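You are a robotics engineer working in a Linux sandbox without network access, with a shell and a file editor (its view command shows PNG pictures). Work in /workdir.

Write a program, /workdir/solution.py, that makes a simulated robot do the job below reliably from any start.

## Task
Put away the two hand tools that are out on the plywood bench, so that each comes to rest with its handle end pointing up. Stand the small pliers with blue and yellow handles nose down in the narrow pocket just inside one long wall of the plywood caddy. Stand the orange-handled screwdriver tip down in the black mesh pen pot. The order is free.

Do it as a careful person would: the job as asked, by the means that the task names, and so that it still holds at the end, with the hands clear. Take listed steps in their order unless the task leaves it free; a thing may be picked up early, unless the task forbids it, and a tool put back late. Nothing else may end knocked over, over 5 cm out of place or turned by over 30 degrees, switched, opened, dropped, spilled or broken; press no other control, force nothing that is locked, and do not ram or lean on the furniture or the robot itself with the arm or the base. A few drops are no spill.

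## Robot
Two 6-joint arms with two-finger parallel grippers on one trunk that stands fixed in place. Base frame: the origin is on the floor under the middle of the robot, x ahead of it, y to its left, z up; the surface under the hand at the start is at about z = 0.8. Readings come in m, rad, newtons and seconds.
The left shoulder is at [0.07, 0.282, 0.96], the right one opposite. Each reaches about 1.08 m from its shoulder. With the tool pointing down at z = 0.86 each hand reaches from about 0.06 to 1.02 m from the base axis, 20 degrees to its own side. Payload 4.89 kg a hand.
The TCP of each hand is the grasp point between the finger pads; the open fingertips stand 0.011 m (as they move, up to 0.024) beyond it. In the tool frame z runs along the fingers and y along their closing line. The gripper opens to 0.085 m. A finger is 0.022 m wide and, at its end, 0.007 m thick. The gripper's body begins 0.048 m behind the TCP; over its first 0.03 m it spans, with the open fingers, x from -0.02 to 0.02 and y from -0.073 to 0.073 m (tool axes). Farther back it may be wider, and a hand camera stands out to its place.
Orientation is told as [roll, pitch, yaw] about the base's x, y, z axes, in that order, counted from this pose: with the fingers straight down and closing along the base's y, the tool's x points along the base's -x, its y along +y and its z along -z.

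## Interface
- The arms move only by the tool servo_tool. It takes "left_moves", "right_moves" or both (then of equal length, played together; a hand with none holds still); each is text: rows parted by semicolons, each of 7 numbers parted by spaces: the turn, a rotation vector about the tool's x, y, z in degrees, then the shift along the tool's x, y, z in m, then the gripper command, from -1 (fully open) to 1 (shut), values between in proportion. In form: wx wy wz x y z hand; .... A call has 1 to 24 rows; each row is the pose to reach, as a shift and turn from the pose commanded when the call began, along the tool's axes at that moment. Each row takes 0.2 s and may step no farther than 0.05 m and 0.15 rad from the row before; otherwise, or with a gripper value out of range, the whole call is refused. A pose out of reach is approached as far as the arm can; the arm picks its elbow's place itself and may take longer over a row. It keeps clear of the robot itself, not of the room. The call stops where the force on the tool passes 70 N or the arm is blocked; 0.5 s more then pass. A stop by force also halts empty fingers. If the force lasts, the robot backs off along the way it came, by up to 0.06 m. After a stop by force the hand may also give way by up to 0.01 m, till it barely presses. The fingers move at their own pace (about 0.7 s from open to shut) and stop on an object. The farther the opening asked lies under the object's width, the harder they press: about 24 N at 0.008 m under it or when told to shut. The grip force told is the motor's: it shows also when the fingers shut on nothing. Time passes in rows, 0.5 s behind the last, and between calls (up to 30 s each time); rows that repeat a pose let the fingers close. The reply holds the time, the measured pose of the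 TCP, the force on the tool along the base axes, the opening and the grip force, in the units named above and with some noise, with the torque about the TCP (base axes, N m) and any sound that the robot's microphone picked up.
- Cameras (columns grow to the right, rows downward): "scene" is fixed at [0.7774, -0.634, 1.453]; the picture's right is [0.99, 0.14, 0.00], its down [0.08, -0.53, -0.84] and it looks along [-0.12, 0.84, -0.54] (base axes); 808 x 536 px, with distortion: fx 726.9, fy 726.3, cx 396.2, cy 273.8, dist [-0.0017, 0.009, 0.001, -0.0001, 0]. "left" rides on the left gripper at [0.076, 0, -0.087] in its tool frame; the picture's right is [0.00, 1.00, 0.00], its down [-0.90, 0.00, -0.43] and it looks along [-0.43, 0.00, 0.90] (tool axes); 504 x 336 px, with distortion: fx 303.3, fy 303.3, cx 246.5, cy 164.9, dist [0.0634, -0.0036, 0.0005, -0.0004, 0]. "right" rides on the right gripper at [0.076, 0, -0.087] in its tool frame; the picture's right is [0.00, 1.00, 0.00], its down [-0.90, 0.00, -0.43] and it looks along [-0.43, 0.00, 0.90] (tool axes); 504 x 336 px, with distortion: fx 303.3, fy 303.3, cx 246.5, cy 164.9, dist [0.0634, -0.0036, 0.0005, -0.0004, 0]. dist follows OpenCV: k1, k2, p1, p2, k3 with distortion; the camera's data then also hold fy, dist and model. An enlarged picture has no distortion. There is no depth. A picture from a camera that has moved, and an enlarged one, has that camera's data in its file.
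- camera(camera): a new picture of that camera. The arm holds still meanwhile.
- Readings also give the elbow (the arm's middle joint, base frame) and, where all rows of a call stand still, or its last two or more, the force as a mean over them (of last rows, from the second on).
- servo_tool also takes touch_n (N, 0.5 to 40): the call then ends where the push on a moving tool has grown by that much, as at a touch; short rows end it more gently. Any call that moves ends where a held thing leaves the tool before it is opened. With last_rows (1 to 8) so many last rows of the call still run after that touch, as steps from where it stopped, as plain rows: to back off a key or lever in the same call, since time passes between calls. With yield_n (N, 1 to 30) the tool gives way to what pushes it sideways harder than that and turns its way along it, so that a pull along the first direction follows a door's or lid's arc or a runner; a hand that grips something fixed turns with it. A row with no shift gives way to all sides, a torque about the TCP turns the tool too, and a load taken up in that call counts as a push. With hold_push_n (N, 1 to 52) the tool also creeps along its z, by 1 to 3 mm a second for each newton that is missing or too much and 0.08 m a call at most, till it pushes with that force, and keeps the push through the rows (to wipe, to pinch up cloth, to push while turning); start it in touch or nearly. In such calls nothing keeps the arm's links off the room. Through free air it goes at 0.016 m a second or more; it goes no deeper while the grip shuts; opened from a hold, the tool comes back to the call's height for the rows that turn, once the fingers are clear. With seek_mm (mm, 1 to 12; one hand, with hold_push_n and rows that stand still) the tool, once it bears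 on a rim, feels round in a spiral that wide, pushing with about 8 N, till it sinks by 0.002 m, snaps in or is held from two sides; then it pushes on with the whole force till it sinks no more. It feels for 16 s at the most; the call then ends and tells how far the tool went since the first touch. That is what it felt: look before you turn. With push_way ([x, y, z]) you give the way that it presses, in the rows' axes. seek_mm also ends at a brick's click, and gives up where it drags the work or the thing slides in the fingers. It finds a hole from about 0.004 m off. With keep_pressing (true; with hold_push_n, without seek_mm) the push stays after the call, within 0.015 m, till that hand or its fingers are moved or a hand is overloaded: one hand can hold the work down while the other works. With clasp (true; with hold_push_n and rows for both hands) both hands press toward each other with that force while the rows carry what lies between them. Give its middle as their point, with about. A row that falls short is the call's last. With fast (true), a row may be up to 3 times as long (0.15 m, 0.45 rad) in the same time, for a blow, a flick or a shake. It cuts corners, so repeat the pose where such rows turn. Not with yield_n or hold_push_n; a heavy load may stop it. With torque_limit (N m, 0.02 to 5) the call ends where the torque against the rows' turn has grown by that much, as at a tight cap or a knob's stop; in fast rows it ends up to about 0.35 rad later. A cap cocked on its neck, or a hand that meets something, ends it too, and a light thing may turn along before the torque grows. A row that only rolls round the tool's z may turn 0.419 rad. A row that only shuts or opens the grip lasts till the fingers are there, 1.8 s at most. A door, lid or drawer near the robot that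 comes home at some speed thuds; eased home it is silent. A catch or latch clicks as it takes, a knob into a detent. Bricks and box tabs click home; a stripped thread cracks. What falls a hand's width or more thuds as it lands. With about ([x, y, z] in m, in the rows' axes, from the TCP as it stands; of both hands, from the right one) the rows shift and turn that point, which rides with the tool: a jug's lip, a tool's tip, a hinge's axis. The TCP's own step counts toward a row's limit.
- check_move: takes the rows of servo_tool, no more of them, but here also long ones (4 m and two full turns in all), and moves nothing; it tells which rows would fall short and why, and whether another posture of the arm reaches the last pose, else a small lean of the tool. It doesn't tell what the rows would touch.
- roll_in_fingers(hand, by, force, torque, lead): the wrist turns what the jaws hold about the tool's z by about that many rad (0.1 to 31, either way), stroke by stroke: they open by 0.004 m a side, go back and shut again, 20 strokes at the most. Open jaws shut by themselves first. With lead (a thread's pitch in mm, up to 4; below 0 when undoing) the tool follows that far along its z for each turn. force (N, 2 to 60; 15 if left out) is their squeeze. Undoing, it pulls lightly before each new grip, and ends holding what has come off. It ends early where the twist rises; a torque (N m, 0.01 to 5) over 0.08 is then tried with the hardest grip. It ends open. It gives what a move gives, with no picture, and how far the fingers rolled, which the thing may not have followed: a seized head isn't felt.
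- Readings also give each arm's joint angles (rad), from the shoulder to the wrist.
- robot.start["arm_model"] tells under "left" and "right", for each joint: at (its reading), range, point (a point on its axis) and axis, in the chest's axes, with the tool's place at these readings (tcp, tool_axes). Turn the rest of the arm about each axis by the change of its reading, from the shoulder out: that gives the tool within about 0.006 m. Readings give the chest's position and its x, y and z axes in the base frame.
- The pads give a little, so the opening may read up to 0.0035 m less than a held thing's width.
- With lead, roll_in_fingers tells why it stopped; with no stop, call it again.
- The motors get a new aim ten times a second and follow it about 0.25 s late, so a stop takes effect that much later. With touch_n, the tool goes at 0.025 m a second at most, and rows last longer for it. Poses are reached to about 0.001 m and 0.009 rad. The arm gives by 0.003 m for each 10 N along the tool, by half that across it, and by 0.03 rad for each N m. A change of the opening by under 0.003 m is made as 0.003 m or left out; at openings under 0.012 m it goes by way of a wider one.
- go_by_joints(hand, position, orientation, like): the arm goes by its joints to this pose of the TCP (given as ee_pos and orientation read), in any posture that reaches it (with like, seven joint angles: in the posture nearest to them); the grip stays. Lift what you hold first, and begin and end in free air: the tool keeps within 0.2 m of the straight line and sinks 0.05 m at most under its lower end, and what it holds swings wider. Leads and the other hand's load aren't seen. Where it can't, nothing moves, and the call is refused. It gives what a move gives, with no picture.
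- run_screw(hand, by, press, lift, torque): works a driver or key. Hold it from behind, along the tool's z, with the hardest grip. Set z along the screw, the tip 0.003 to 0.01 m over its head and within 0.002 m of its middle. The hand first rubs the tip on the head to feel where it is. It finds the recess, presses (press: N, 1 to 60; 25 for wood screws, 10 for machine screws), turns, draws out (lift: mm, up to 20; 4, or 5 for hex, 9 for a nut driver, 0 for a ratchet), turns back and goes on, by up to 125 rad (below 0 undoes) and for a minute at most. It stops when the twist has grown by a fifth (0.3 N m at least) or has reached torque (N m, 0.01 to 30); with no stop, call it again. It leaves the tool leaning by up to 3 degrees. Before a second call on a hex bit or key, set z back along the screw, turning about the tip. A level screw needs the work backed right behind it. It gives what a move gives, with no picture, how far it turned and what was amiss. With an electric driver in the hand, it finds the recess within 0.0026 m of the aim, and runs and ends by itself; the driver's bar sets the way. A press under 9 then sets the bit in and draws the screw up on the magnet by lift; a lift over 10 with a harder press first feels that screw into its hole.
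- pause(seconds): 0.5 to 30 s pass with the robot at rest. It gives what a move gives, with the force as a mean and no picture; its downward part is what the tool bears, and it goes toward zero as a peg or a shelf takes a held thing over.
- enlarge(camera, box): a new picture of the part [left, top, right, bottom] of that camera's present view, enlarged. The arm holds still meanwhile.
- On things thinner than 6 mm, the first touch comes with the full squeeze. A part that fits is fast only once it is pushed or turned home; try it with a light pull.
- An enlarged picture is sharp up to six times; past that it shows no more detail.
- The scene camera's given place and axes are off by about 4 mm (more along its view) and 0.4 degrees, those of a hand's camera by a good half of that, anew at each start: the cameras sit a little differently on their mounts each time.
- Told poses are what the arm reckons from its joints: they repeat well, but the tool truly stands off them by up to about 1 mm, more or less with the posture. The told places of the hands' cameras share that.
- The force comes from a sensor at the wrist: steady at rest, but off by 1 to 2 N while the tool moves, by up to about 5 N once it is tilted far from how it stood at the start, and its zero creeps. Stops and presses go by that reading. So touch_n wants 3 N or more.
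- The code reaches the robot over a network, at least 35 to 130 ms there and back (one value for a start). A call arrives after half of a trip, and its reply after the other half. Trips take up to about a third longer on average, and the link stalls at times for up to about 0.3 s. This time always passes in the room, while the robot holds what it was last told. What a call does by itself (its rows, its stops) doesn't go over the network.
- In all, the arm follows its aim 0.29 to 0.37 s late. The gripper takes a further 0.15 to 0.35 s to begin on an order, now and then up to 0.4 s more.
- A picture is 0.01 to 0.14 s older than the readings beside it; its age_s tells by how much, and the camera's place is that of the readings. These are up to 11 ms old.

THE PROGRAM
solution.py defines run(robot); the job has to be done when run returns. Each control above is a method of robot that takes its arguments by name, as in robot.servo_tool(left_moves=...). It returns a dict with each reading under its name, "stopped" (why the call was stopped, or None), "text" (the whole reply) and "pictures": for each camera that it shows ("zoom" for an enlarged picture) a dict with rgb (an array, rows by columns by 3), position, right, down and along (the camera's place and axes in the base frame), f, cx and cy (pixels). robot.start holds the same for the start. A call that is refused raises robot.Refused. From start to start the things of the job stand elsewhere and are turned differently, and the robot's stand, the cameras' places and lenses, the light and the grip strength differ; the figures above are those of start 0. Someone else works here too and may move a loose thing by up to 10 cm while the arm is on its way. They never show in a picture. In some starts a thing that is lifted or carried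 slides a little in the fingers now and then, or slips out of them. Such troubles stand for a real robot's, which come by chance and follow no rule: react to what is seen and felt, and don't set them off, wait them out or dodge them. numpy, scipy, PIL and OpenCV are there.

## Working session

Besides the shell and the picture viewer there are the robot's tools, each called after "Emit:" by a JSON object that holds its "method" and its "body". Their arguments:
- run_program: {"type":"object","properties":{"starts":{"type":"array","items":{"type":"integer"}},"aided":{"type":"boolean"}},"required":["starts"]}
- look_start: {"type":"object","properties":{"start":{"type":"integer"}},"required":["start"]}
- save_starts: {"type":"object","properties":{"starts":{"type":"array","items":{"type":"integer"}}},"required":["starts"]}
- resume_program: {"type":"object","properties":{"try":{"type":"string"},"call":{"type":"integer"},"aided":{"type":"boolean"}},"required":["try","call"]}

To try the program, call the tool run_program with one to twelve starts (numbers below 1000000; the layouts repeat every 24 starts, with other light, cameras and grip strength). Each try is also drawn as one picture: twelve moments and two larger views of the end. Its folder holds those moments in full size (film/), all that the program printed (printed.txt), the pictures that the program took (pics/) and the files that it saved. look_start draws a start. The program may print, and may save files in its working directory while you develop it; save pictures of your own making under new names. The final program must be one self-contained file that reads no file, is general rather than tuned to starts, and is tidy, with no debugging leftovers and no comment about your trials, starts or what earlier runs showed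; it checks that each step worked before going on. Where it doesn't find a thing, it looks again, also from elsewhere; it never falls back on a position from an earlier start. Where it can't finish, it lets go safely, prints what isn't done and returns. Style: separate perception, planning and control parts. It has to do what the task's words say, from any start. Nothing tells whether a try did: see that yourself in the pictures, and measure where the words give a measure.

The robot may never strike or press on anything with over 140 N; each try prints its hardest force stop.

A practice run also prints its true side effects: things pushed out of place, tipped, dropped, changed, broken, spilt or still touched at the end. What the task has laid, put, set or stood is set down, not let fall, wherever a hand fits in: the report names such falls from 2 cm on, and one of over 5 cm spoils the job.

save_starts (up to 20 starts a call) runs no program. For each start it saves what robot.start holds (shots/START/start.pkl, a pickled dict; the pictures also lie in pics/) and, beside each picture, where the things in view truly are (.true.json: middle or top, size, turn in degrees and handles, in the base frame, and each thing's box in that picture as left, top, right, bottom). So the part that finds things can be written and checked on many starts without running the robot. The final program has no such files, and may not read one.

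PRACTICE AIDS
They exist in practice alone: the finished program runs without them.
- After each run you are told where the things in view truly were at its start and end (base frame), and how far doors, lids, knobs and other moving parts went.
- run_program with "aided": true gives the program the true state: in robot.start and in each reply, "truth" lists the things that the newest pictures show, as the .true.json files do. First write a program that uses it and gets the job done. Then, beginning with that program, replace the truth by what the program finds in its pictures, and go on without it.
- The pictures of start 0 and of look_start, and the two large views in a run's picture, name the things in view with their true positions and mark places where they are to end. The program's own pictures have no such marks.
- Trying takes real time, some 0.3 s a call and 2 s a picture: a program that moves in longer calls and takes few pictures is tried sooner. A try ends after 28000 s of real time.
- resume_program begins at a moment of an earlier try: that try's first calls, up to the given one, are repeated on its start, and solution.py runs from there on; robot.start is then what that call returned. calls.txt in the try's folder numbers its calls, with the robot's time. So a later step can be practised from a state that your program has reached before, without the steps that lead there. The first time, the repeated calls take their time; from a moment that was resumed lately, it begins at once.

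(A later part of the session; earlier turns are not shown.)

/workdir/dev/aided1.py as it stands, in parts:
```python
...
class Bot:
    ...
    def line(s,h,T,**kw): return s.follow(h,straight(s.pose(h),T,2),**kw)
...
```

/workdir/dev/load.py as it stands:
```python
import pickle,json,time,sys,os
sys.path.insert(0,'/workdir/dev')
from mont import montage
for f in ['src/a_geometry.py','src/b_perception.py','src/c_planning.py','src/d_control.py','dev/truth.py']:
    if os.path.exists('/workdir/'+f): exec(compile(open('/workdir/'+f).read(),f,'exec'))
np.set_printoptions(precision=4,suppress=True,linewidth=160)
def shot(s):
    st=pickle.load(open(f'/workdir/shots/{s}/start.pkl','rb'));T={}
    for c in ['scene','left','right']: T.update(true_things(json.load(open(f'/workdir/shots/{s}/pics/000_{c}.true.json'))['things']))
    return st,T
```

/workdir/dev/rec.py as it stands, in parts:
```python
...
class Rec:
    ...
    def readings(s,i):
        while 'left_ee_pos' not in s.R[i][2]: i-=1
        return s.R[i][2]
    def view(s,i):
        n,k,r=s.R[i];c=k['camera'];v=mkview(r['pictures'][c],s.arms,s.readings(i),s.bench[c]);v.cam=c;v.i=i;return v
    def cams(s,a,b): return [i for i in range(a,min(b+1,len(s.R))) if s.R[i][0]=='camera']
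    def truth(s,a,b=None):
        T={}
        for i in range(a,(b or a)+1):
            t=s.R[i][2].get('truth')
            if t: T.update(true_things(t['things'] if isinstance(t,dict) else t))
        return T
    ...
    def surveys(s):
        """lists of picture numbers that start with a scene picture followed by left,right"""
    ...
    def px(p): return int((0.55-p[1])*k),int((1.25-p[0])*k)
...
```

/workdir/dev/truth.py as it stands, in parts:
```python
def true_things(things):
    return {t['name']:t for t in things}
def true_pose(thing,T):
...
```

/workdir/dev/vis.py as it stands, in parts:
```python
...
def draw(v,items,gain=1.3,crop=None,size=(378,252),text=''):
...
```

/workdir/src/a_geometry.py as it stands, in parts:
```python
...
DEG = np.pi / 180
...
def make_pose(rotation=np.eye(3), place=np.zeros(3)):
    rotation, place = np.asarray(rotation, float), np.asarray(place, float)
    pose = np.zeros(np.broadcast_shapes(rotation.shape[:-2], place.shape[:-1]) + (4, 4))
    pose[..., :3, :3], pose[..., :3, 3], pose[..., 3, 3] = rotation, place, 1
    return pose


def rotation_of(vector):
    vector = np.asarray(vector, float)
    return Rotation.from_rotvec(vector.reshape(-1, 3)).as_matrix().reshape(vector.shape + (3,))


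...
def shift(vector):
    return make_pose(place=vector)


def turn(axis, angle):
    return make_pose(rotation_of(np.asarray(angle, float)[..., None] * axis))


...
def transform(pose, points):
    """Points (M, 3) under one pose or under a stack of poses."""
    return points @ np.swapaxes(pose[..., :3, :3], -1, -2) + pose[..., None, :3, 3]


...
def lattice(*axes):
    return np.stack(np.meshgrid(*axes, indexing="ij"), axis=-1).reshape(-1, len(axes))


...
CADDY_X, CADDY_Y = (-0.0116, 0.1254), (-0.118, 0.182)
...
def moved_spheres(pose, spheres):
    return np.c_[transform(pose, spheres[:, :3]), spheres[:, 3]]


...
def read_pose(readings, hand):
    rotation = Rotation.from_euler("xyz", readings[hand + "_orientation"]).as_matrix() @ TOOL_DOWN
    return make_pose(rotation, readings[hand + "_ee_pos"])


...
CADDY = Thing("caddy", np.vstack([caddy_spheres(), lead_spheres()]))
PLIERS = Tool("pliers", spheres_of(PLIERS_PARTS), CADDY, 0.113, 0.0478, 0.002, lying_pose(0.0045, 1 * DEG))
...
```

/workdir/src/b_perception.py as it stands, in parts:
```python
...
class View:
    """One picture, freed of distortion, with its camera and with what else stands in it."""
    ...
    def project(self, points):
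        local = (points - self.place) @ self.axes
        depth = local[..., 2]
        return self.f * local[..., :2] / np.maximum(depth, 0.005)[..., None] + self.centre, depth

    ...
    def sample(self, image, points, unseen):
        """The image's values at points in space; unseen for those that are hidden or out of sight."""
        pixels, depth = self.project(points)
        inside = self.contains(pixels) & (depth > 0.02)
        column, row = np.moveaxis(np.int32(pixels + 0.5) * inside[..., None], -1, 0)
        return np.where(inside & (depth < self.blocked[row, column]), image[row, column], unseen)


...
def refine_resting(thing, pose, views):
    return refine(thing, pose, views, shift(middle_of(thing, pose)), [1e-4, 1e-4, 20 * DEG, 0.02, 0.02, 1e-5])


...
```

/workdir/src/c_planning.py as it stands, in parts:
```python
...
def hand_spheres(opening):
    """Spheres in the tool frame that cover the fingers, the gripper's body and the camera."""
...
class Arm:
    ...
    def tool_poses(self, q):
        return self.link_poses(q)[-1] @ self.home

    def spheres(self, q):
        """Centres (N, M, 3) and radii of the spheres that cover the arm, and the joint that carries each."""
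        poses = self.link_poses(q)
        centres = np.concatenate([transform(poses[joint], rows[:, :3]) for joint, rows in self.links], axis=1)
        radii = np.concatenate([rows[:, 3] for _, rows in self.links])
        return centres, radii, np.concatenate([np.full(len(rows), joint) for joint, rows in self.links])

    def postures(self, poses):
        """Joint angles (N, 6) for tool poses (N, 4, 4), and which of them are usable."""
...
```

```bash
cd /workdir; cat > dev/t3.py <<'EOF'
exec(open('/workdir/dev/rec.py').read())
r=Rec('009_start29')
for i in (136,137): print(r.R[i][2]['text'][-700:],'\n',list(r.R[i][2]),'\n',r.R[i][1]['right_moves'][:260])
i=137;h='right';arm=r.arms[h];p=read_pose(r.readings(136),h)
rows=np.array([[float(x) for x in row.split()] for row in r.R[i][1]['right_moves'].split(';')])
P=p@make_pose(rotation_of(rows[:,:3]*DEG),rows[:,3:6]);print(arm.postures(P)[0][:8])
r=Rec('009_start35')
for i,(n,k,rep) in enumerate(r.R):
    t=rep.get('truth')
    if t and i>100:
        T=true_things(t['things'] if isinstance(t,dict) else t)
        if 'cross screwdriver' in T: print(i,r.readings(i)['t'],T['cross screwdriver'],T.get('pen pot',{}).get('centre'))
    if n=='servo_tool' and rep['stopped']: print(i,rep['t'],rep['text'][-250:])
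EOF
python dev/t3.py
```

```text
, -0.546, 0.0, 1.895, 1.491, 1.073, -1.286]
left_elbow: [-0.13, 0.3079, 1.3232]
right_ee_pos: [0.9015, -0.1396, 0.9766]
right_orientation: [0.473, 1.283, 2.723]
right_contact_force: [-2.5, -4.5, 1.2]
right_torque: [0.29, 0.05, 0.62]
right_opening: 0.0413
right_grip_force: 0.1
right_joint angles: [0.428, 1.175, 0.0, 0.796, 2.7, 2.796, -2.464]
right_elbow: [0.414, -0.251, 1.124]
right hand out of reach, approached as far as the arm can: row 1 (row 1: the arm would meet the robot's body; short by 0.013 m and 0.052 rad)
right joints allow a turn about the tool's z of: [0.0, -0.524]
chest position: [-0.0002, -0.0, 0.96]
chest axes: [[1.0, 0.0, 0.0002], [0.0, 1.0, 0.0001], [-0.0002, -0.0001, 1.0]] 
 ['stopped', 'text', 't', 'left_ee_pos', 'left_orientation', 'left_contact_force', 'left_torque', 'left_opening', 'left_grip_force', 'left_joint angles', 'left_elbow', 'right_ee_pos', 'right_orientation', 'right_contact_force', 'right_torque', 'right_opening', 'right_grip_force', 'right_joint angles', 'right_elbow', 'right hand out of reach, approached as far as the arm can', "right joints allow a turn about the tool's z of", 'chest position', 'chest axes', 'truth', 'pictures'] 
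 -3.72585 -5.62085 0.83072 0.00651 0.02477 -0.00953 0.03529;-7.35037 -11.23906 2.04051 0.01301 0.04954 -0.01907 0.03529;-10.85879 -16.83761 3.62678 0.01952 0.07432 -0.02860 0.03529;-14.22721 -22.39601 5.60975 0.02602 0.09909 -0.03813 0.03529;-17.44777 -27.89807
les: [-0.497, -0.546, 0.0, 1.895, 1.492, 1.073, -1.286]
left_elbow: [-0.13, 0.3079, 1.3232]
right_ee_pos: [0.9016, -0.1394, 0.977]
right_orientation: [0.47, 1.281, 2.721]
right_contact_force: [-2.1, -4.6, 1.2]
right_torque: [0.3, 0.07, 0.6]
right_opening: 0.0413
right_grip_force: 0.0
right_joint angles: [0.428, 1.173, 0.0, 0.798, 2.698, 2.794, -2.463]
right_elbow: [0.414, -0.2511, 1.1251]
right hand out of reach, approached as far as the arm can: row 1 (row 1: the arm would meet the robot's body; short by 0.027 m and 0.122 rad)
right joints allow a turn about the tool's z of: [0.0, -0.524]
chest position: [-0.0001, 0.0001, 0.96]
chest axes: [[1.0, 0.0, 0.0], [0.0, 1.0, 0.0], [0.0, 0.0, 1.0]] 
 ['stopped', 'text', 't', 'left_ee_pos', 'left_orientation', 'left_contact_force', 'left_torque', 'left_opening', 'left_grip_force', 'left_joint angles', 'left_elbow', 'right_ee_pos', 'right_orientation', 'right_contact_force', 'right_torque', 'right_opening', 'right_grip_force', 'right_joint angles', 'right_elbow', 'right hand out of reach, approached as far as the arm can', "right joints allow a turn about the tool's z of", 'chest position', 'chest axes', 'truth', 'pictures'] 
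 -3.58521 -5.51369 0.97433 0.00607 0.02445 -0.00878 0.03529;-7.05910 -11.02350 2.30749 0.01215 0.04890 -0.01756 0.03529;-10.40802 -16.51338 3.99645 0.01822 0.07335 -0.02634 0.03529;-13.60883 -21.96400 6.05965 0.02430 0.09781 -0.03511 0.03529;-16.65539 -27.36025
[[ 0.4251  1.0409  0.9119  2.3699  2.7656 -2.1552]
 [ 0.4186  0.9503  0.9467  2.082   2.7045 -1.9209]
 [ 0.4082  0.8855  0.9486  1.8623  2.6255 -1.7571]
 [ 0.3939  0.8322  0.9441  1.703   2.5371 -1.6434]
 [ 0.3757  0.7823  0.9447  1.5891  2.4443 -1.5625]
 [ 0.3539  0.7312  0.9553  1.5093  2.3498 -1.5026]
 [ 0.3284  0.6764  0.9779  1.456   2.2552 -1.4566]
 [ 0.2995  0.6171  1.0124  1.4231  2.1614 -1.4198]]
26 56.2 .0001, -0.0001, 0.9599]
chest axes: [[1.0, 0.0, 0.0], [0.0, 1.0, 0.0], [0.0, 0.0, 1.0]]
stopped in row 23 (right hand): the force on the tool changed by as much as was asked; the commanded pose now lies on the row's line, as far along as the tool got
47 103.1 rn about the tool's z of: [2.967, -2.967]
chest position: [0.0001, -0.0001, 0.9599]
chest axes: [[1.0, 0.0, 0.0], [0.0, 1.0, 0.0], [0.0, 0.0, 1.0]]
stopped in row 6 (left hand): the held thing left the tool; the commanded pose is now the measured one
67 150.5 rn about the tool's z of: [2.967, -2.967]
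chest position: [0.0001, -0.0001, 0.9599]
chest axes: [[1.0, 0.0, 0.0], [0.0, 1.0, 0.0], [0.0, 0.0, 1.0]]
stopped in row 6 (left hand): the held thing left the tool; the commanded pose is now the measured one
101 218.7 {'name': 'cross screwdriver', 'centre': [0.609, 0.028, 0.921], 'size': [0.204, 0.034, 0.031], 'yaw': -67.0, 'tilt': 74, 'foot_top_z': [0.818, 1.023], 'handles': [[0.602, 0.043, 0.975]]} [0.625, -0.001, 0.849]
102 218.7 {'name': 'cross screwdriver', 'centre': [0.609, 0.028, 0.921], 'size': [0.204, 0.034, 0.031], 'yaw': -67.0, 'tilt': 74, 'foot_top_z': [0.818, 1.023], 'handles': [[0.602, 0.043, 0.975]]} [0.625, -0.001, 0.849]
103 220.8 {'name': 'cross screwdriver', 'centre': [0.612, 0.025, 0.92], 'size': [0.204, 0.034, 0.031], 'yaw': -62.0, 'tilt': 72, 'foot_top_z': [0.817, 1.022], 'handles': [[0.603, 0.041, 0.973]]} [0.625, -0.001, 0.849]
104 220.8 {'name': 'cross screwdriver', 'centre': [0.612, 0.025, 0.92], 'size': [0.204, 0.034, 0.031], 'yaw': -62.0, 'tilt': 72, 'foot_top_z': [0.817, 1.022], 'handles': [[0.603, 0.041, 0.973]]} [0.625, -0.001, 0.849]
105 220.8 {'name': 'cross screwdriver', 'centre': [0.612, 0.025, 0.92], 'size': [0.204, 0.034, 0.031], 'yaw': -62.0, 'tilt': 72, 'foot_top_z': [0.817, 1.022], 'handles': [[0.603, 0.041, 0.973]]} [0.625, -0.001, 0.849]
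106 220.8 {'name': 'cross screwdriver', 'centre': [0.612, 0.025, 0.92], 'size': [0.204, 0.034, 0.031], 'yaw': -62.0, 'tilt': 72, 'foot_top_z': [0.817, 1.022], 'handles': [[0.603, 0.041, 0.973]]} [0.625, -0.001, 0.849]
107 226.3 {'name': 'cross screwdriver', 'centre': [0.609, 0.026, 0.904], 'size': [0.204, 0.034, 0.031], 'yaw': -61.0, 'tilt': 73, 'foot_top_z': [0.801, 1.007], 'handles': [[0.6, 0.041, 0.958]]} [0.625, -0.001, 0.849]
107 226.3 .0001, -0.0001, 0.9599]
chest axes: [[1.0, 0.0, 0.0], [0.0, 1.0, 0.0], [0.0, 0.0, 1.0]]
stopped in row 21 (right hand): the force on the tool changed by as much as was asked; the commanded pose now lies on the row's line, as far along as the tool got
108 227.6 {'name': 'cross screwdriver', 'centre': [0.609, 0.026, 0.904], 'size': [0.204, 0.034, 0.031], 'yaw': -61.0, 'tilt': 73, 'foot_top_z': [0.801, 1.007], 'handles': [[0.6, 0.041, 0.958]]} [0.625, -0.001, 0.849]
109 229.9 {'name': 'cross screwdriver', 'centre': [0.609, 0.026, 0.904], 'size': [0.204, 0.034, 0.031], 'yaw': -61.0, 'tilt': 73, 'foot_top_z': [0.801, 1.007], 'handles': [[0.6, 0.041, 0.958]]} [0.625, -0.001, 0.849]
110 235.6 {'name': 'cross screwdriver', 'centre': [0.609, 0.026, 0.904], 'size': [0.204, 0.034, 0.031], 'yaw': -61.0, 'tilt': 73, 'foot_top_z': [0.801, 1.007], 'handles': [[0.6, 0.041, 0.958]]} [0.625, -0.001, 0.849]
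111 236.9 {'name': 'cross screwdriver', 'centre': [0.609, 0.026, 0.904], 'size': [0.204, 0.034, 0.031], 'yaw': -61.0, 'tilt': 73, 'foot_top_z': [0.801, 1.007], 'handles': [[0.6, 0.041, 0.958]]} [0.625, -0.001, 0.849]
112 236.9 {'name': 'cross screwdriver', 'centre': [0.609, 0.026, 0.904], 'size': [0.204, 0.034, 0.031], 'yaw': -61.0, 'tilt': 73, 'foot_top_z': [0.801, 1.007], 'handles': [[0.6, 0.041, 0.958]]} [0.625, -0.001, 0.849]
113 236.9 {'name': 'cross screwdriver', 'centre': [0.609, 0.026, 0.904], 'size': [0.204, 0.034, 0.031], 'yaw': -61.0, 'tilt': 73, 'foot_top_z': [0.801, 1.007], 'handles': [[0.6, 0.041, 0.958]]} [0.625, -0.001, 0.849]
114 236.9 {'name': 'cross screwdriver', 'centre': [0.609, 0.026, 0.904], 'size': [0.204, 0.034, 0.031], 'yaw': -61.0, 'tilt': 73, 'foot_top_z': [0.801, 1.007], 'handles': [[0.6, 0.041, 0.958]]} [0.625, -0.001, 0.849]
115 240.3 {'name': 'cross screwdriver', 'centre': [0.609, 0.026, 0.904], 'size': [0.204, 0.034, 0.031], 'yaw': -61.0, 'tilt': 73, 'foot_top_z': [0.801, 1.007], 'handles': [[0.6, 0.041, 0.958]]} [0.625, -0.001, 0.849]
116 240.3 {'name': 'cross screwdriver', 'centre': [0.609, 0.026, 0.904], 'size': [0.204, 0.034, 0.031], 'yaw': -61.0, 'tilt': 73, 'foot_top_z': [0.801, 1.007], 'handles': [[0.6, 0.041, 0.958]]} [0.625, -0.001, 0.849]
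117 243.4 {'name': 'cross screwdriver', 'centre': [0.609, 0.026, 0.904], 'size': [0.204, 0.034, 0.031], 'yaw': -61.0, 'tilt': 73, 'foot_top_z': [0.801, 1.007], 'handles': [[0.6, 0.041, 0.958]]} [0.625, -0.001, 0.849]
118 243.4 {'name': 'cross screwdriver', 'centre': [0.609, 0.026, 0.904], 'size': [0.204, 0.034, 0.031], 'yaw': -61.0, 'tilt': 73, 'foot_top_z': [0.801, 1.007], 'handles': [[0.6, 0.041, 0.958]]} [0.625, -0.001, 0.849]
119 252.5 {'name': 'cross screwdriver', 'centre': [0.609, 0.026, 0.904], 'size': [0.204, 0.034, 0.031], 'yaw': -61.0, 'tilt': 73, 'foot_top_z': [0.801, 1.007], 'handles': [[0.6, 0.041, 0.958]]} [0.625, -0.001, 0.849]
120 255.5 {'name': 'cross screwdriver', 'centre': [0.609, 0.026, 0.904], 'size': [0.204, 0.034, 0.031], 'yaw': -61.0, 'tilt': 73, 'foot_top_z': [0.801, 1.007], 'handles': [[0.6, 0.041, 0.958]]} [0.625, -0.001, 0.849]
```

```bash
cd /workdir; cat > dev/t3.py <<'EOF'
exec(open('/workdir/dev/rec.py').read())
r=Rec('009_start29');arm=r.arms['right']
for q in ([0.377,1.342,0.59,2.904,2.754,-2.705],[0.426,1.257,0.696,2.847,2.794,-2.623],[0.428,1.175,0.796,2.7,2.796,-2.464],[0.4251,1.0409,0.9119,2.3699,2.7656,-2.1552],[0.4082,0.8855,0.9486,1.8623,2.6255,-1.7571]):
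    q=np.array([q]);c,rad,j=arm.spheres(q);H=moved_spheres(arm.tool_poses(q)[0],hand_spheres(0.041))
    D=np.linalg.norm(H[:,None,:3]-c[0][None],axis=-1)-H[:,3,None]-rad
    print([ (int(k),round(D[:,j==k].min(),4),int(D[:,j==k].min(1).argmin())) for k in (1,2,3)], [round(D[H[:,3]>0.015][:,j==k].min(),4) for k in (1,2,3)])
print(arm.points,arm.axes,arm.wrist,arm.home)
print(hand_spheres(0.041)[:12])
EOF
python dev/t3.py
```

```text
[(1, np.float64(0.364), 3), (2, np.float64(0.0203), 10), (3, np.float64(0.0177), 49)] [np.float64(0.364), np.float64(0.0203), np.float64(0.02)]
[(1, np.float64(0.3654), 3), (2, np.float64(0.0161), 49), (3, np.float64(0.0132), 49)] [np.float64(0.3654), np.float64(0.0186), np.float64(0.0192)]
[(1, np.float64(0.3753), 3), (2, np.float64(0.0108), 49), (3, np.float64(0.0078), 49)] [np.float64(0.3753), np.float64(0.0185), np.float64(0.0192)]
[(1, np.float64(0.3938), 3), (2, np.float64(0.0073), 49), (3, np.float64(0.0053), 49)] [np.float64(0.3938), np.float64(0.02), np.float64(0.0199)]
[(1, np.float64(0.4054), 3), (2, np.float64(0.0206), 57), (3, np.float64(0.0216), 57)] [np.float64(0.4054), np.float64(0.0275), np.float64(0.0236)]
[[ 0.0598 -0.4199  0.96  ]
 [ 0.094  -0.2862  0.96  ]
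 [ 0.1548 -0.4369  1.374 ]
 [ 0.5339 -0.5339  1.3518]
 [ 0.5654 -0.4109  1.3518]
 [ 0.6623 -0.4356  1.2518]] [[ 0.      0.      1.    ]
 [ 0.2478  0.9688  0.    ]
 [ 0.2478  0.9688  0.    ]
 [-0.2478 -0.9688  0.    ]
 [-0.9688  0.2478 -0.0001]
 [ 0.0001 -0.     -1.    ]] [ 0.6623 -0.4357  1.3518] [[-1.      0.      0.      0.6624]
 [ 0.      1.      0.     -0.436 ]
 [ 0.      0.     -1.      1.1098]
 [ 0.      0.      0.      1.    ]]
[[ 0.      0.     -0.092   0.041 ]
 [ 0.      0.     -0.1113  0.041 ]
 [ 0.      0.     -0.1307  0.041 ]
 [ 0.      0.     -0.15    0.041 ]
 [ 0.035   0.     -0.125   0.012 ]
 [ 0.0483  0.     -0.119   0.012 ]
 [ 0.0617  0.     -0.113   0.012 ]
 [ 0.075   0.     -0.107   0.012 ]
 [ 0.083   0.     -0.102   0.026 ]
 [-0.038   0.     -0.095   0.022 ]
 [-0.038   0.     -0.118   0.022 ]
 [-0.007  -0.024   0.0183  0.0042]]
```

```bash
cd /workdir; grep -v "camera {\|find_among.*None\|find_on_bench [c]\|find_on_bench p" runs/009_start35/log.txt | cut -c1-150 | awk '/^take/{n++} n>=2' | grep -v "pos=\[ *0.43\|pos=\[ *0.64" | head -70;  grep -v "camera {\|find_among.*None\|find_on_bench [cs]\|find_on_bench pen" runs/009_start39/log.txt | cut -c1-150 | awk '/^take/{n++} n==1' | head -24
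```

```text
take ['screwdriver']
choose_pick ['screwdriver']
  pick left cost=5.89 pen=3.43 open=0.059 grip=[-0.0127  0.      0.1666] z[0.966 0.    0.259] y[ 0.  1. -0.] (2.6s)
   [41] t=93.9 left rows=24 pos=[0.8115 0.1178 0.9308] open=0.0593 F=[0.3, 0.4, -0.2] stop=None 
   [42] t=95.6 left rows=5 pos=[0.8801 0.0856 0.8834] open=0.0593 F=[0.2, -0.3, 0.0] stop=None 
  find_again screwdriver: sup=0.94 ext=0.29 [0.7284 0.1315 0.8155] z[ 0.957 -0.289  0.   ] y[0.289 0.957 0.   ] (0.0s)
   [44] t=99.3 left rows=14 pos=[0.8878 0.0834 0.8285] open=0.0593 F=[0.3, -0.2, 0.0] stop=None 
  find_again screwdriver: sup=0.93 ext=0.22 [0.7272 0.1319 0.8155] z[ 0.957 -0.291  0.   ] y[0.291 0.957 0.   ] (0.0s)
   [46] t=101.6 left rows=1 pos=[0.8879 0.0835 0.8286] open=0.0334 F=[-0.1, 0.1, 0.5] stop=None 
lift ['left']
   [47] t=103.1 left rows=6 pos=[0.8878 0.0836 0.8584] open=0.0 F=[0.1, 0.2, -0.1] stop=stopped in row 6 (left hand): the held thing left the tool; th
 SETBACK in lift: the left hand's move ended early: stopped in row 6 (left hand): the held thing left the tool; the commanded pose is now the measured
 SETBACK in take: the left hand's move ended early: stopped in row 6 (left hand): the held thing left the tool; the commanded pose is now the measured
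recover []
   [48] t=105.6 left rows=9 pos=[0.881  0.0855 0.9177] open=0.0 F=[0.1, 0.0, -0.2] stop=None 
survey []
 SETBACK in survey: the left hand has no clear way back
recover []
   [49] t=108.3 left rows=9 pos=[0.8734 0.088  0.9778] open=0.0 F=[-0.4, 0.0, -0.8] stop=None 
survey []
  find_among pliers: sup=0.52 ext=1.61 [0.9679 0.0102 0.8054] z[0.026 0.141 0.99 ] y[-0.032  0.99  -0.141] (0.2s)
  find_on_bench screwdriver: sup=0.73 ext=2.14 [0.726  0.1204 0.8155] z[ 0.973 -0.229  0.   ] y[0.229 0.973 0.   ] (0.6s)
take ['screwdriver']
choose_pick ['screwdriver']
  pick left cost=5.90 pen=3.43 open=0.059 grip=[-0.0127  0.      0.1666] z[0.966 0.    0.259] y[ 0.  1. -0.] (3.0s)
   [61] t=141.0 left rows=24 pos=[0.8131 0.1192 0.9304] open=0.0593 F=[-0.3, -0.2, -0.1] stop=None 
   [62] t=142.7 left rows=5 pos=[0.8812 0.0847 0.8827] open=0.0593 F=[0.4, -0.2, 0.0] stop=None 
  find_again screwdriver: sup=0.93 ext=0.30 [0.7278 0.126  0.8155] z[ 0.964 -0.267  0.   ] y[0.267 0.964 0.   ] (0.1s)
   [64] t=146.4 left rows=14 pos=[0.8889 0.0818 0.8285] open=0.0593 F=[0.1, -0.5, 0.5] stop=None 
  find_again screwdriver: sup=0.93 ext=0.23 [0.7271 0.1265 0.8155] z[ 0.963 -0.269  0.   ] y[0.269 0.963 0.   ] (0.0s)
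   [66] t=148.8 left rows=1 pos=[0.8889 0.0817 0.8286] open=0.0331 F=[0.3, -0.9, 0.1] stop=None 
lift ['left']
   [67] t=150.5 left rows=6 pos=[0.8888 0.0817 0.8591] open=0.0 F=[0.3, -0.5, -0.6] stop=stopped in row 6 (left hand): the held thing left the tool; t
 SETBACK in lift: the left hand's move ended early: stopped in row 6 (left hand): the held thing left the tool; the commanded pose is now the measured
 SETBACK in take: the left hand's move ended early: stopped in row 6 (left hand): the held thing left the tool; the commanded pose is now the measured
recover []
   [68] t=153.0 left rows=9 pos=[0.8816 0.0834 0.9187] open=0.0 F=[0.2, -0.6, -0.6] stop=None 
survey []
 SETBACK in survey: the left hand has no clear way back
recover []
   [69] t=155.7 left rows=9 pos=[0.8735 0.0856 0.9776] open=0.0 F=[0.2, -0.4, -0.2] stop=None 
survey []
  find_among pliers: sup=0.54 ext=1.61 [0.9692 0.0112 0.8052] z[0.015 0.127 0.992] y[-0.032  0.991 -0.126] (0.2s)
  find_on_bench screwdriver: sup=0.77 ext=2.12 [0.7289 0.1122 0.8155] z[ 0.987 -0.161  0.   ] y[0.161 0.987 0.   ] (0.6s)
take ['screwdriver']
choose_pick ['screwdriver']
  pick right cost=6.13 pen=1.93 open=0.059 grip=[-0.0127  0.      0.1366] z[0.966 0.    0.259] y[ 0. -1.  0.] (3.4s)
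   [81] t=188.3 right rows=24 pos=[0.8154 0.0679 0.9113] open=0.0593 F=[-0.3, -0.1, 0.5] stop=None 
   [82] t=189.8 right rows=4 pos=[0.8571 0.0913 0.8836] open=0.0593 F=[-0.4, 0.5, 0.6] stop=None 
  find_again screwdriver: sup=0.87 ext=0.47 [0.7301 0.1177 0.8155] z[ 0.98  -0.199  0.   ] y[0.199 0.98  0.   ] (0.1s)
   [84] t=193.6 right rows=14 pos=[0.864  0.0906 0.8282] open=0.0593 F=[-0.1, -0.4, 0.9] stop=None 
  find_again screwdriver: sup=0.74 ext=0.39 [0.7289 0.1174 0.8155] z[ 0.98  -0.199  0.   ] y[0.199 0.98  0.   ] (0.1s)
   [86] t=195.7 right rows=1 pos=[0.8641 0.0905 0.8284] open=0.0331 F=[0.6, -0.5, 1.2] stop=None 
lift ['right']
   [87] t=197.7 right rows=6 pos=[0.8646 0.0907 0.8585] open=0.0331 F=[-0.4, 0.3, -0.8] stop=None 
  find_in_hand screwdriver: sup=0.91 ext=0.37 [0.7288 0.1161 0.8524] z[ 0.983 -0.181 -0.015] y[ 0.181  0.983 -0.021] (0.0s)
insert ['right']
carry ['right']
   [89] t=203.5 right rows=24 pos=[ 0.5214 -0.152   1.0293] open=0.0323 F=[1.0, -0.2, -0.7] stop=None 
   [90] t=209.1 right rows=24 pos=[ 0.5361 -0.0356  1.1548] open=0.0323 F=[1.4, 1.4, -1.1] stop=None 
   [91] t=211.2 right rows=7 pos=[0.6123 0.0244 1.0525] open=0.0323 F=[2.5, 1.3, -0.6] stop=None 
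  find_in_hand screwdriver: sup=0.74 ext=0.84 [ 0.6292 -0.0032  0.9167] z[-0.146  0.252  0.957] y[-0.888 -0.46  -0.014] (0.2s)
  find_again pen pot: sup=0.59 ext=0.53 [ 0.6273 -0.0007  0.8   ] z[-0.  0.  1.] y[-0.195  0.981 -0.   ] (0.1s)
   [95] t=216.9 right rows=22 pos=[0.6106 0.0267 0.9602] open=0.0323 F=[1.1, 1.5, -1.2] stop=None 
  find_in_hand screwdriver: sup=0.76 ext=1.04 [0.625  0.0038 0.8241] z[-0.133  0.224  0.965] y[-0.847 -0.531  0.006] (0.1s)
  find_again pen pot: sup=0.60 ext=0.41 [ 0.6283 -0.0016  0.8   ] z[-0.  0.  1.] y[-0.436  0.9   -0.   ] (0.0s)
   [99] t=218.7 right rows=3 pos=[0.6121 0.0257 0.9589] open=0.0315 F=[1.1, 1.2, -0.6] stop=None 
  find_in_hand screwdriver: sup=0.77 ext=1.04 [0.6224 0.0015 0.8239] z[-0.106  0.238  0.965] y[-0.847 -0.53   0.038] (0.2s)
  find_again pen pot: sup=0.58 ext=0.42 [ 0.6293 -0.0024  0.8   ] z[-0.  0.  1.] y[-0.278  0.961 -0.   ] (0.1s)
   [103] t=220.8 right rows=4 pos=[0.6129 0.0231 0.9582] open=0.0315 F=[1.5, 2.7, -1.4] stop=None 
take ['pliers']
choose_pick ['pliers']
  pick left cost=4.39 pen=0.16 open=0.072 grip=[-0.009   0.      0.1027] z[ 0.719  0.    -0.695] y[ 0. -1.  0.] (3.0s)
   [12] t=30.9 left rows=1 pos=[0.4341 0.3391 1.2121] open=0.0723 F=[-0.3, -0.4, -0.5] stop=None 
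   [13] t=35.0 left rows=17 pos=[ 0.3974 -0.0077  0.9406] open=0.0723 F=[-0.2, 2.3, 0.9] stop=None 
  find_again pliers: sup=0.68 ext=0.27 [0.366  0.0336 0.8   ] z[0. 0. 1.] y[-0.815 -0.58   0.   ] (0.0s)
   [15] t=39.0 left rows=15 pos=[0.3715 0.0264 0.9032] open=0.0723 F=[0.1, 1.5, 0.5] stop=None 
  find_again pliers: sup=0.61 ext=0.24 [0.3661 0.0334 0.8   ] z[ 0. -0.  1.] y[-0.781 -0.624  0.   ] (0.0s)
   [17] t=41.4 left rows=1 pos=[0.3715 0.0264 0.9034] open=0.0481 F=[0.2, 1.4, 0.6] stop=None 
lift ['left']
   [18] t=43.3 left rows=6 pos=[0.3713 0.0265 0.933 ] open=0.0481 F=[0.6, 1.3, -0.8] stop=None 
  find_in_hand pliers: sup=0.68 ext=0.22 [0.3643 0.0346 0.8227] z[-0.    -0.015  1.   ] y[-0.821 -0.571 -0.009] (0.3s)
insert ['left']
carry ['left']
 SETBACK in carry: no clear way to carry the pliers
 SETBACK in insert: no clear way to carry the pliers
recover []
lay_down ['left']
lift ['left']
   [20] t=46.0 left rows=6 pos=[0.3715 0.0264 0.9632] open=0.0481 F=[0.3, 1.2, -0.9] stop=None 
carry ['left']
   [21] t=50.9 left rows=20 pos=[ 0.7834 -0.2012  0.8588] open=0.0481 F=[-0.7, 0.3, -0.1] stop=None 
   [22] t=54.5 left rows=22 pos=[ 0.7835 -0.2008  0.8239] open=0.0481 F=[-0.3, 0.0, 0.6] stop=stopped in row 15 (left hand): the force on the tool cha
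release ['left']
```

```bash
cd /workdir; cat > dev/t3.py <<'EOF'
exec(open('/workdir/dev/rec.py').read())
def show(name,idx,thing):
    r=Rec(name)
    for i in idx:
        T=r.truth(i);x=r.readings(i);h='left'
        print(name,i,x['t'],x[h+'_opening'],x[h+'_grip_force'],x[h+'_torque'],{k:T[thing].get(k) for k in('centre','yaw','tilt','foot_top_z')} if thing in T else None, [l for l in r.R[i][2]['text'].split('\n') if 'sound' in l or 'hear' in l])
    return r
r=show('009_start35',[45,46,47,48,65,66,67,68],'cross screwdriver')
show('009_start25',[18,19,21,22],'small pliers')
show('009_start46',range(40,50),'cross screwdriver')
cv2.imwrite('dev/m1.png',np.hstack([draw(r.view(i),[],size=(504,336)) for i in (45,65,85)]))
EOF
python dev/t3.py
```

```text
009_start35 45 99.3 0.0593 0.1 [0.04, 0.05, 0.01] {'centre': [0.823, 0.102, 0.815], 'yaw': 163.0, 'tilt': 0, 'foot_top_z': [0.8, 0.831]} []
009_start35 46 101.6 0.0334 29.9 [0.02, -0.04, 0.0] {'centre': [0.823, 0.102, 0.815], 'yaw': 164.0, 'tilt': 1, 'foot_top_z': [0.8, 0.831]} []
009_start35 47 103.1 0.0 17.4 [-0.03, 0.02, -0.03] {'centre': [0.823, 0.098, 0.815], 'yaw': 164.0, 'tilt': 0, 'foot_top_z': [0.8, 0.831]} []
009_start35 48 105.6 0.0 17.7 [-0.02, 0.02, -0.01] {'centre': [0.823, 0.098, 0.815], 'yaw': 164.0, 'tilt': 0, 'foot_top_z': [0.8, 0.831]} []
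009_start35 65 146.4 0.0593 0.0 [0.06, 0.03, 0.03] {'centre': [0.823, 0.098, 0.815], 'yaw': 164.0, 'tilt': 0, 'foot_top_z': [0.8, 0.831]} []
009_start35 66 148.8 0.0331 29.3 [0.08, 0.01, 0.05] {'centre': [0.823, 0.098, 0.815], 'yaw': 166.0, 'tilt': 3, 'foot_top_z': [0.799, 0.832]} []
009_start35 67 150.5 0.0 24.3 [0.05, 0.02, 0.0] {'centre': [0.828, 0.098, 0.815], 'yaw': 168.0, 'tilt': 22, 'foot_top_z': [0.794, 0.836]} []
009_start35 68 153.0 0.0 24.5 [0.06, 0.01, 0.0] {'centre': [0.828, 0.098, 0.815], 'yaw': 168.0, 'tilt': 22, 'foot_top_z': [0.794, 0.836]} []
009_start25 18 47.5 0.0475 39.5 [0.09, -0.24, 0.33] {'centre': [0.852, -0.092, 0.856], 'yaw': -11.0, 'tilt': 0, 'foot_top_z': [0.8, 0.913]} []
009_start25 19 49.6 0.0475 39.9 [0.11, -0.28, 0.36] {'centre': [0.852, -0.092, 0.886], 'yaw': -11.0, 'tilt': 0, 'foot_top_z': [0.83, 0.943]} []
009_start25 21 54.7 0.0061 2.1 [-0.25, -0.33, 0.15] {'centre': [0.892, -0.024, 0.806], 'yaw': 38.0, 'tilt': 90, 'foot_top_z': [0.8, 0.813]} []
009_start25 22 56.7 0.0 32.0 [-0.3, -0.27, 0.09] {'centre': [0.892, -0.024, 0.806], 'yaw': 38.0, 'tilt': 90, 'foot_top_z': [0.8, 0.812]} []
009_start46 40 91.2 0.0562 0.0 [0.23, 0.35, -0.06] {'centre': [0.762, 0.082, 0.815], 'yaw': -90.0, 'tilt': 0, 'foot_top_z': [0.8, 0.831]} []
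009_start46 41 93.8 0.0444 0.0 [0.19, 0.37, -0.08] {'centre': [0.762, 0.082, 0.815], 'yaw': -90.0, 'tilt': 0, 'foot_top_z': [0.8, 0.831]} []
009_start46 42 99.3 0.0448 0.1 [0.06, 0.1, -0.03] {'centre': [0.762, 0.082, 0.815], 'yaw': -90.0, 'tilt': 0, 'foot_top_z': [0.8, 0.831]} []
009_start46 43 100.7 0.0448 0.0 [0.1, 0.21, -0.08] {'centre': [0.762, 0.082, 0.815], 'yaw': -90.0, 'tilt': 0, 'foot_top_z': [0.8, 0.831]} []
009_start46 44 100.7 0.0448 0.0 [0.1, 0.21, -0.08] {'centre': [0.762, 0.082, 0.815], 'yaw': -90.0, 'tilt': 0, 'foot_top_z': [0.8, 0.831]} []
009_start46 45 104.3 0.0444 0.0 [0.07, 0.15, -0.04] {'centre': [0.762, 0.082, 0.815], 'yaw': -90.0, 'tilt': 0, 'foot_top_z': [0.8, 0.831]} []
009_start46 46 104.3 0.0444 0.0 [0.07, 0.15, -0.04] {'centre': [0.762, 0.082, 0.815], 'yaw': -90.0, 'tilt': 0, 'foot_top_z': [0.8, 0.831]} []
009_start46 47 106.2 0.0337 25.6 [0.05, 0.17, -0.05] {'centre': [0.762, 0.082, 0.815], 'yaw': -91.0, 'tilt': 0, 'foot_top_z': [0.8, 0.831]} []
009_start46 48 108.1 0.0337 25.1 [0.06, 0.2, -0.08] {'centre': [0.762, 0.082, 0.846], 'yaw': -91.0, 'tilt': 0, 'foot_top_z': [0.83, 0.861]} []
009_start46 49 108.1 0.0337 25.1 [0.06, 0.2, -0.08] {'centre': [0.762, 0.082, 0.846], 'yaw': -91.0, 'tilt': 0, 'foot_top_z': [0.83, 0.861]} []
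```

View /workdir/dev/m1.png

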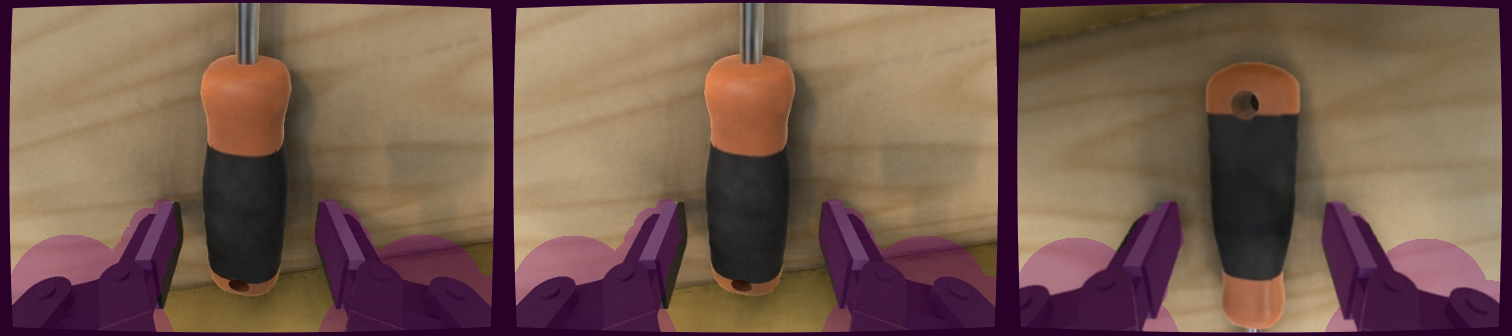

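```bash
cd /workdir; cat > dev/t3.py <<'EOF'
exec(open('/workdir/dev/rec.py').read())
def stats(v,pts):
    rgb=cv2.GaussianBlur(np.float32(v.rgb)/np.float32(v.bench_colour),(0,0),0.7)
    c=np.stack([v.sample(ch,pts,np.nan) for ch in cv2.split(rgb)],1);c=c[~np.isnan(c[:,0])]
    if not len(c): return None
    r,g,b=c.T;l=c.mean(1)
    return np.r_[np.median(c,0),np.percentile((g-b)/(l+0.05),[15,50,85]),np.median((r-g)/(l+.05))].round(2)
Yp=np.array([[0,s*y,z] for s in(-1,1) for y,z in((0.0158,0.0665),(0.017,0.072),(0.0178,0.078),(0.0178,0.083))])
r=Rec('009_start29');p=shift([0.4453,-0.004,0.8])@turn(Z,0.038)@PLIERS.lying
for i in (38,40): print('lying',stats(r.view(i),transform(p,Yp)))
for s in (24,25,27,29,31,33,43,45,46):
    r=Rec(f'009_start{s}');L=r.surveys()[0];T=r.truth(0,L[-1]);p=true_pose(PLIERS,T);c=true_pose(CADDY,T)
    for i in r.cams(L[-1]+1,99)[:2]:
        v=r.view(i);f=refine_resting(PLIERS,p,[v]);print(s,i,'yellow',stats(v,transform(f.pose,Yp)),round(f.support,2))
    v=r.view(L[3]);print('   caddy front',stats(v,transform(c,lattice([-0.0116],np.arange(-0.1,0.17,0.01),[0.02,0.04]))),'inside',stats(v,transform(c,lattice([0.12],np.arange(-0.1,0.17,0.01),[0.05]))))
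ims=[]
for s in (0,4,11,15):
    st,T=shot(s);v=View(st['pictures']['scene']);im=np.ascontiguousarray(st['pictures']['scene']['rgb'][...,::-1]);c=true_pose(CADDY,T)
    for z,col in((0.42,(0,0,255)),(0.44,(0,255,0))):
      for y in (0.15,0.2,0.25):
        P=transform(c,np.array([[CADDY_X[1]-0.26,y,z],[CADDY_X[1],y,z]]));px=np.int32(v.project(P)[0]);cv2.line(im,px[0],px[1],col,1)
    ims.append(im)
cv2.imwrite('dev/m1.png',np.vstack([np.hstack(ims[:2]),np.hstack(ims[2:])]))
EOF
python dev/t3.py
```

```text
lying [1.06 1.02 0.53 0.22 0.56 0.59 0.05]
lying [ 0.85  0.89  0.96 -0.52  0.01  0.38 -0.07]
24 19 yellow [ 0.55  0.7   0.79 -0.66 -0.13  0.68 -0.22] 0.86
24 21 yellow [ 0.26  0.53  0.92 -0.69 -0.64 -0.32 -0.43] 0.8
   caddy front [0.99 0.92 0.63 0.31 0.33 0.34 0.07] inside [0.45 0.41 0.29 0.04 0.25 0.37 0.07]
25 15 yellow [ 0.63  0.6   0.34 -0.49  0.48  0.77  0.04] 0.88
25 17 yellow [ 0.45  0.51  0.57 -0.42 -0.11  0.55 -0.1 ] 0.67
   caddy front [0.96 0.88 0.6  0.32 0.33 0.33 0.08] inside None
27 14 yellow [ 0.41  0.58  0.71 -0.65 -0.22  0.65 -0.25] 0.84
27 16 yellow [ 0.2   0.43  0.78 -0.69 -0.67 -0.36 -0.45] 0.77
   caddy front [0.82 0.76 0.51 0.34 0.35 0.35 0.06] inside [0.49 0.44 0.32 0.27 0.36 0.39 0.09]
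29 14 yellow [ 0.43  0.6   0.82 -0.69 -0.35  0.64 -0.25] 0.81
29 16 yellow [ 0.2   0.45  0.82 -0.72 -0.7  -0.54 -0.46] 0.74
   caddy front [0.86 0.79 0.53 0.33 0.33 0.34 0.09] inside None
31 14 yellow [ 0.48  0.6   0.67 -0.64 -0.15  0.69 -0.19] 0.87
31 16 yellow [ 0.31  0.56  0.96 -0.72 -0.63 -0.1  -0.38] 0.86
   caddy front [0.86 0.82 0.55 0.34 0.34 0.35 0.05] inside [0.52 0.49 0.34 0.33 0.35 0.39 0.09]
33 15 yellow [ 0.48  0.63  0.76 -0.65 -0.19  0.75 -0.23] 0.88
33 17 yellow [ 0.32  0.56  0.93 -0.71 -0.56 -0.3  -0.37] 0.77
   caddy front [0.88 0.82 0.57 0.3  0.32 0.34 0.07] inside [0.61 0.59 0.42 0.25 0.32 0.35 0.06]
43 14 yellow [ 0.53  0.57  0.5  -0.66  0.18  0.77 -0.12] 0.85
43 16 yellow [ 0.3   0.45  0.72 -0.64 -0.5  -0.09 -0.28] 0.77
   caddy front [0.68 0.63 0.45 0.22 0.3  0.31 0.07] inside [ 0.51  0.48  0.34 -0.02  0.23  0.28  0.06]
45 15 yellow [ 0.53  0.54  0.37 -0.57  0.32  0.84 -0.01] 0.89
45 17 yellow [ 0.33  0.49  0.62 -0.47 -0.39  0.35 -0.22] 0.74
   caddy front [0.75 0.69 0.45 0.33 0.34 0.35 0.1 ] inside None
46 15 yellow [ 0.44  0.49  0.48 -0.52  0.04  0.72 -0.11] 0.78
46 17 yellow [ 0.34  0.41  0.56 -0.37 -0.3   0.49 -0.16] 0.65
   caddy front [0.72 0.67 0.45 0.33 0.34 0.35 0.08] inside [0.32 0.29 0.16 0.17 0.38 0.4  0.1 ]
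```

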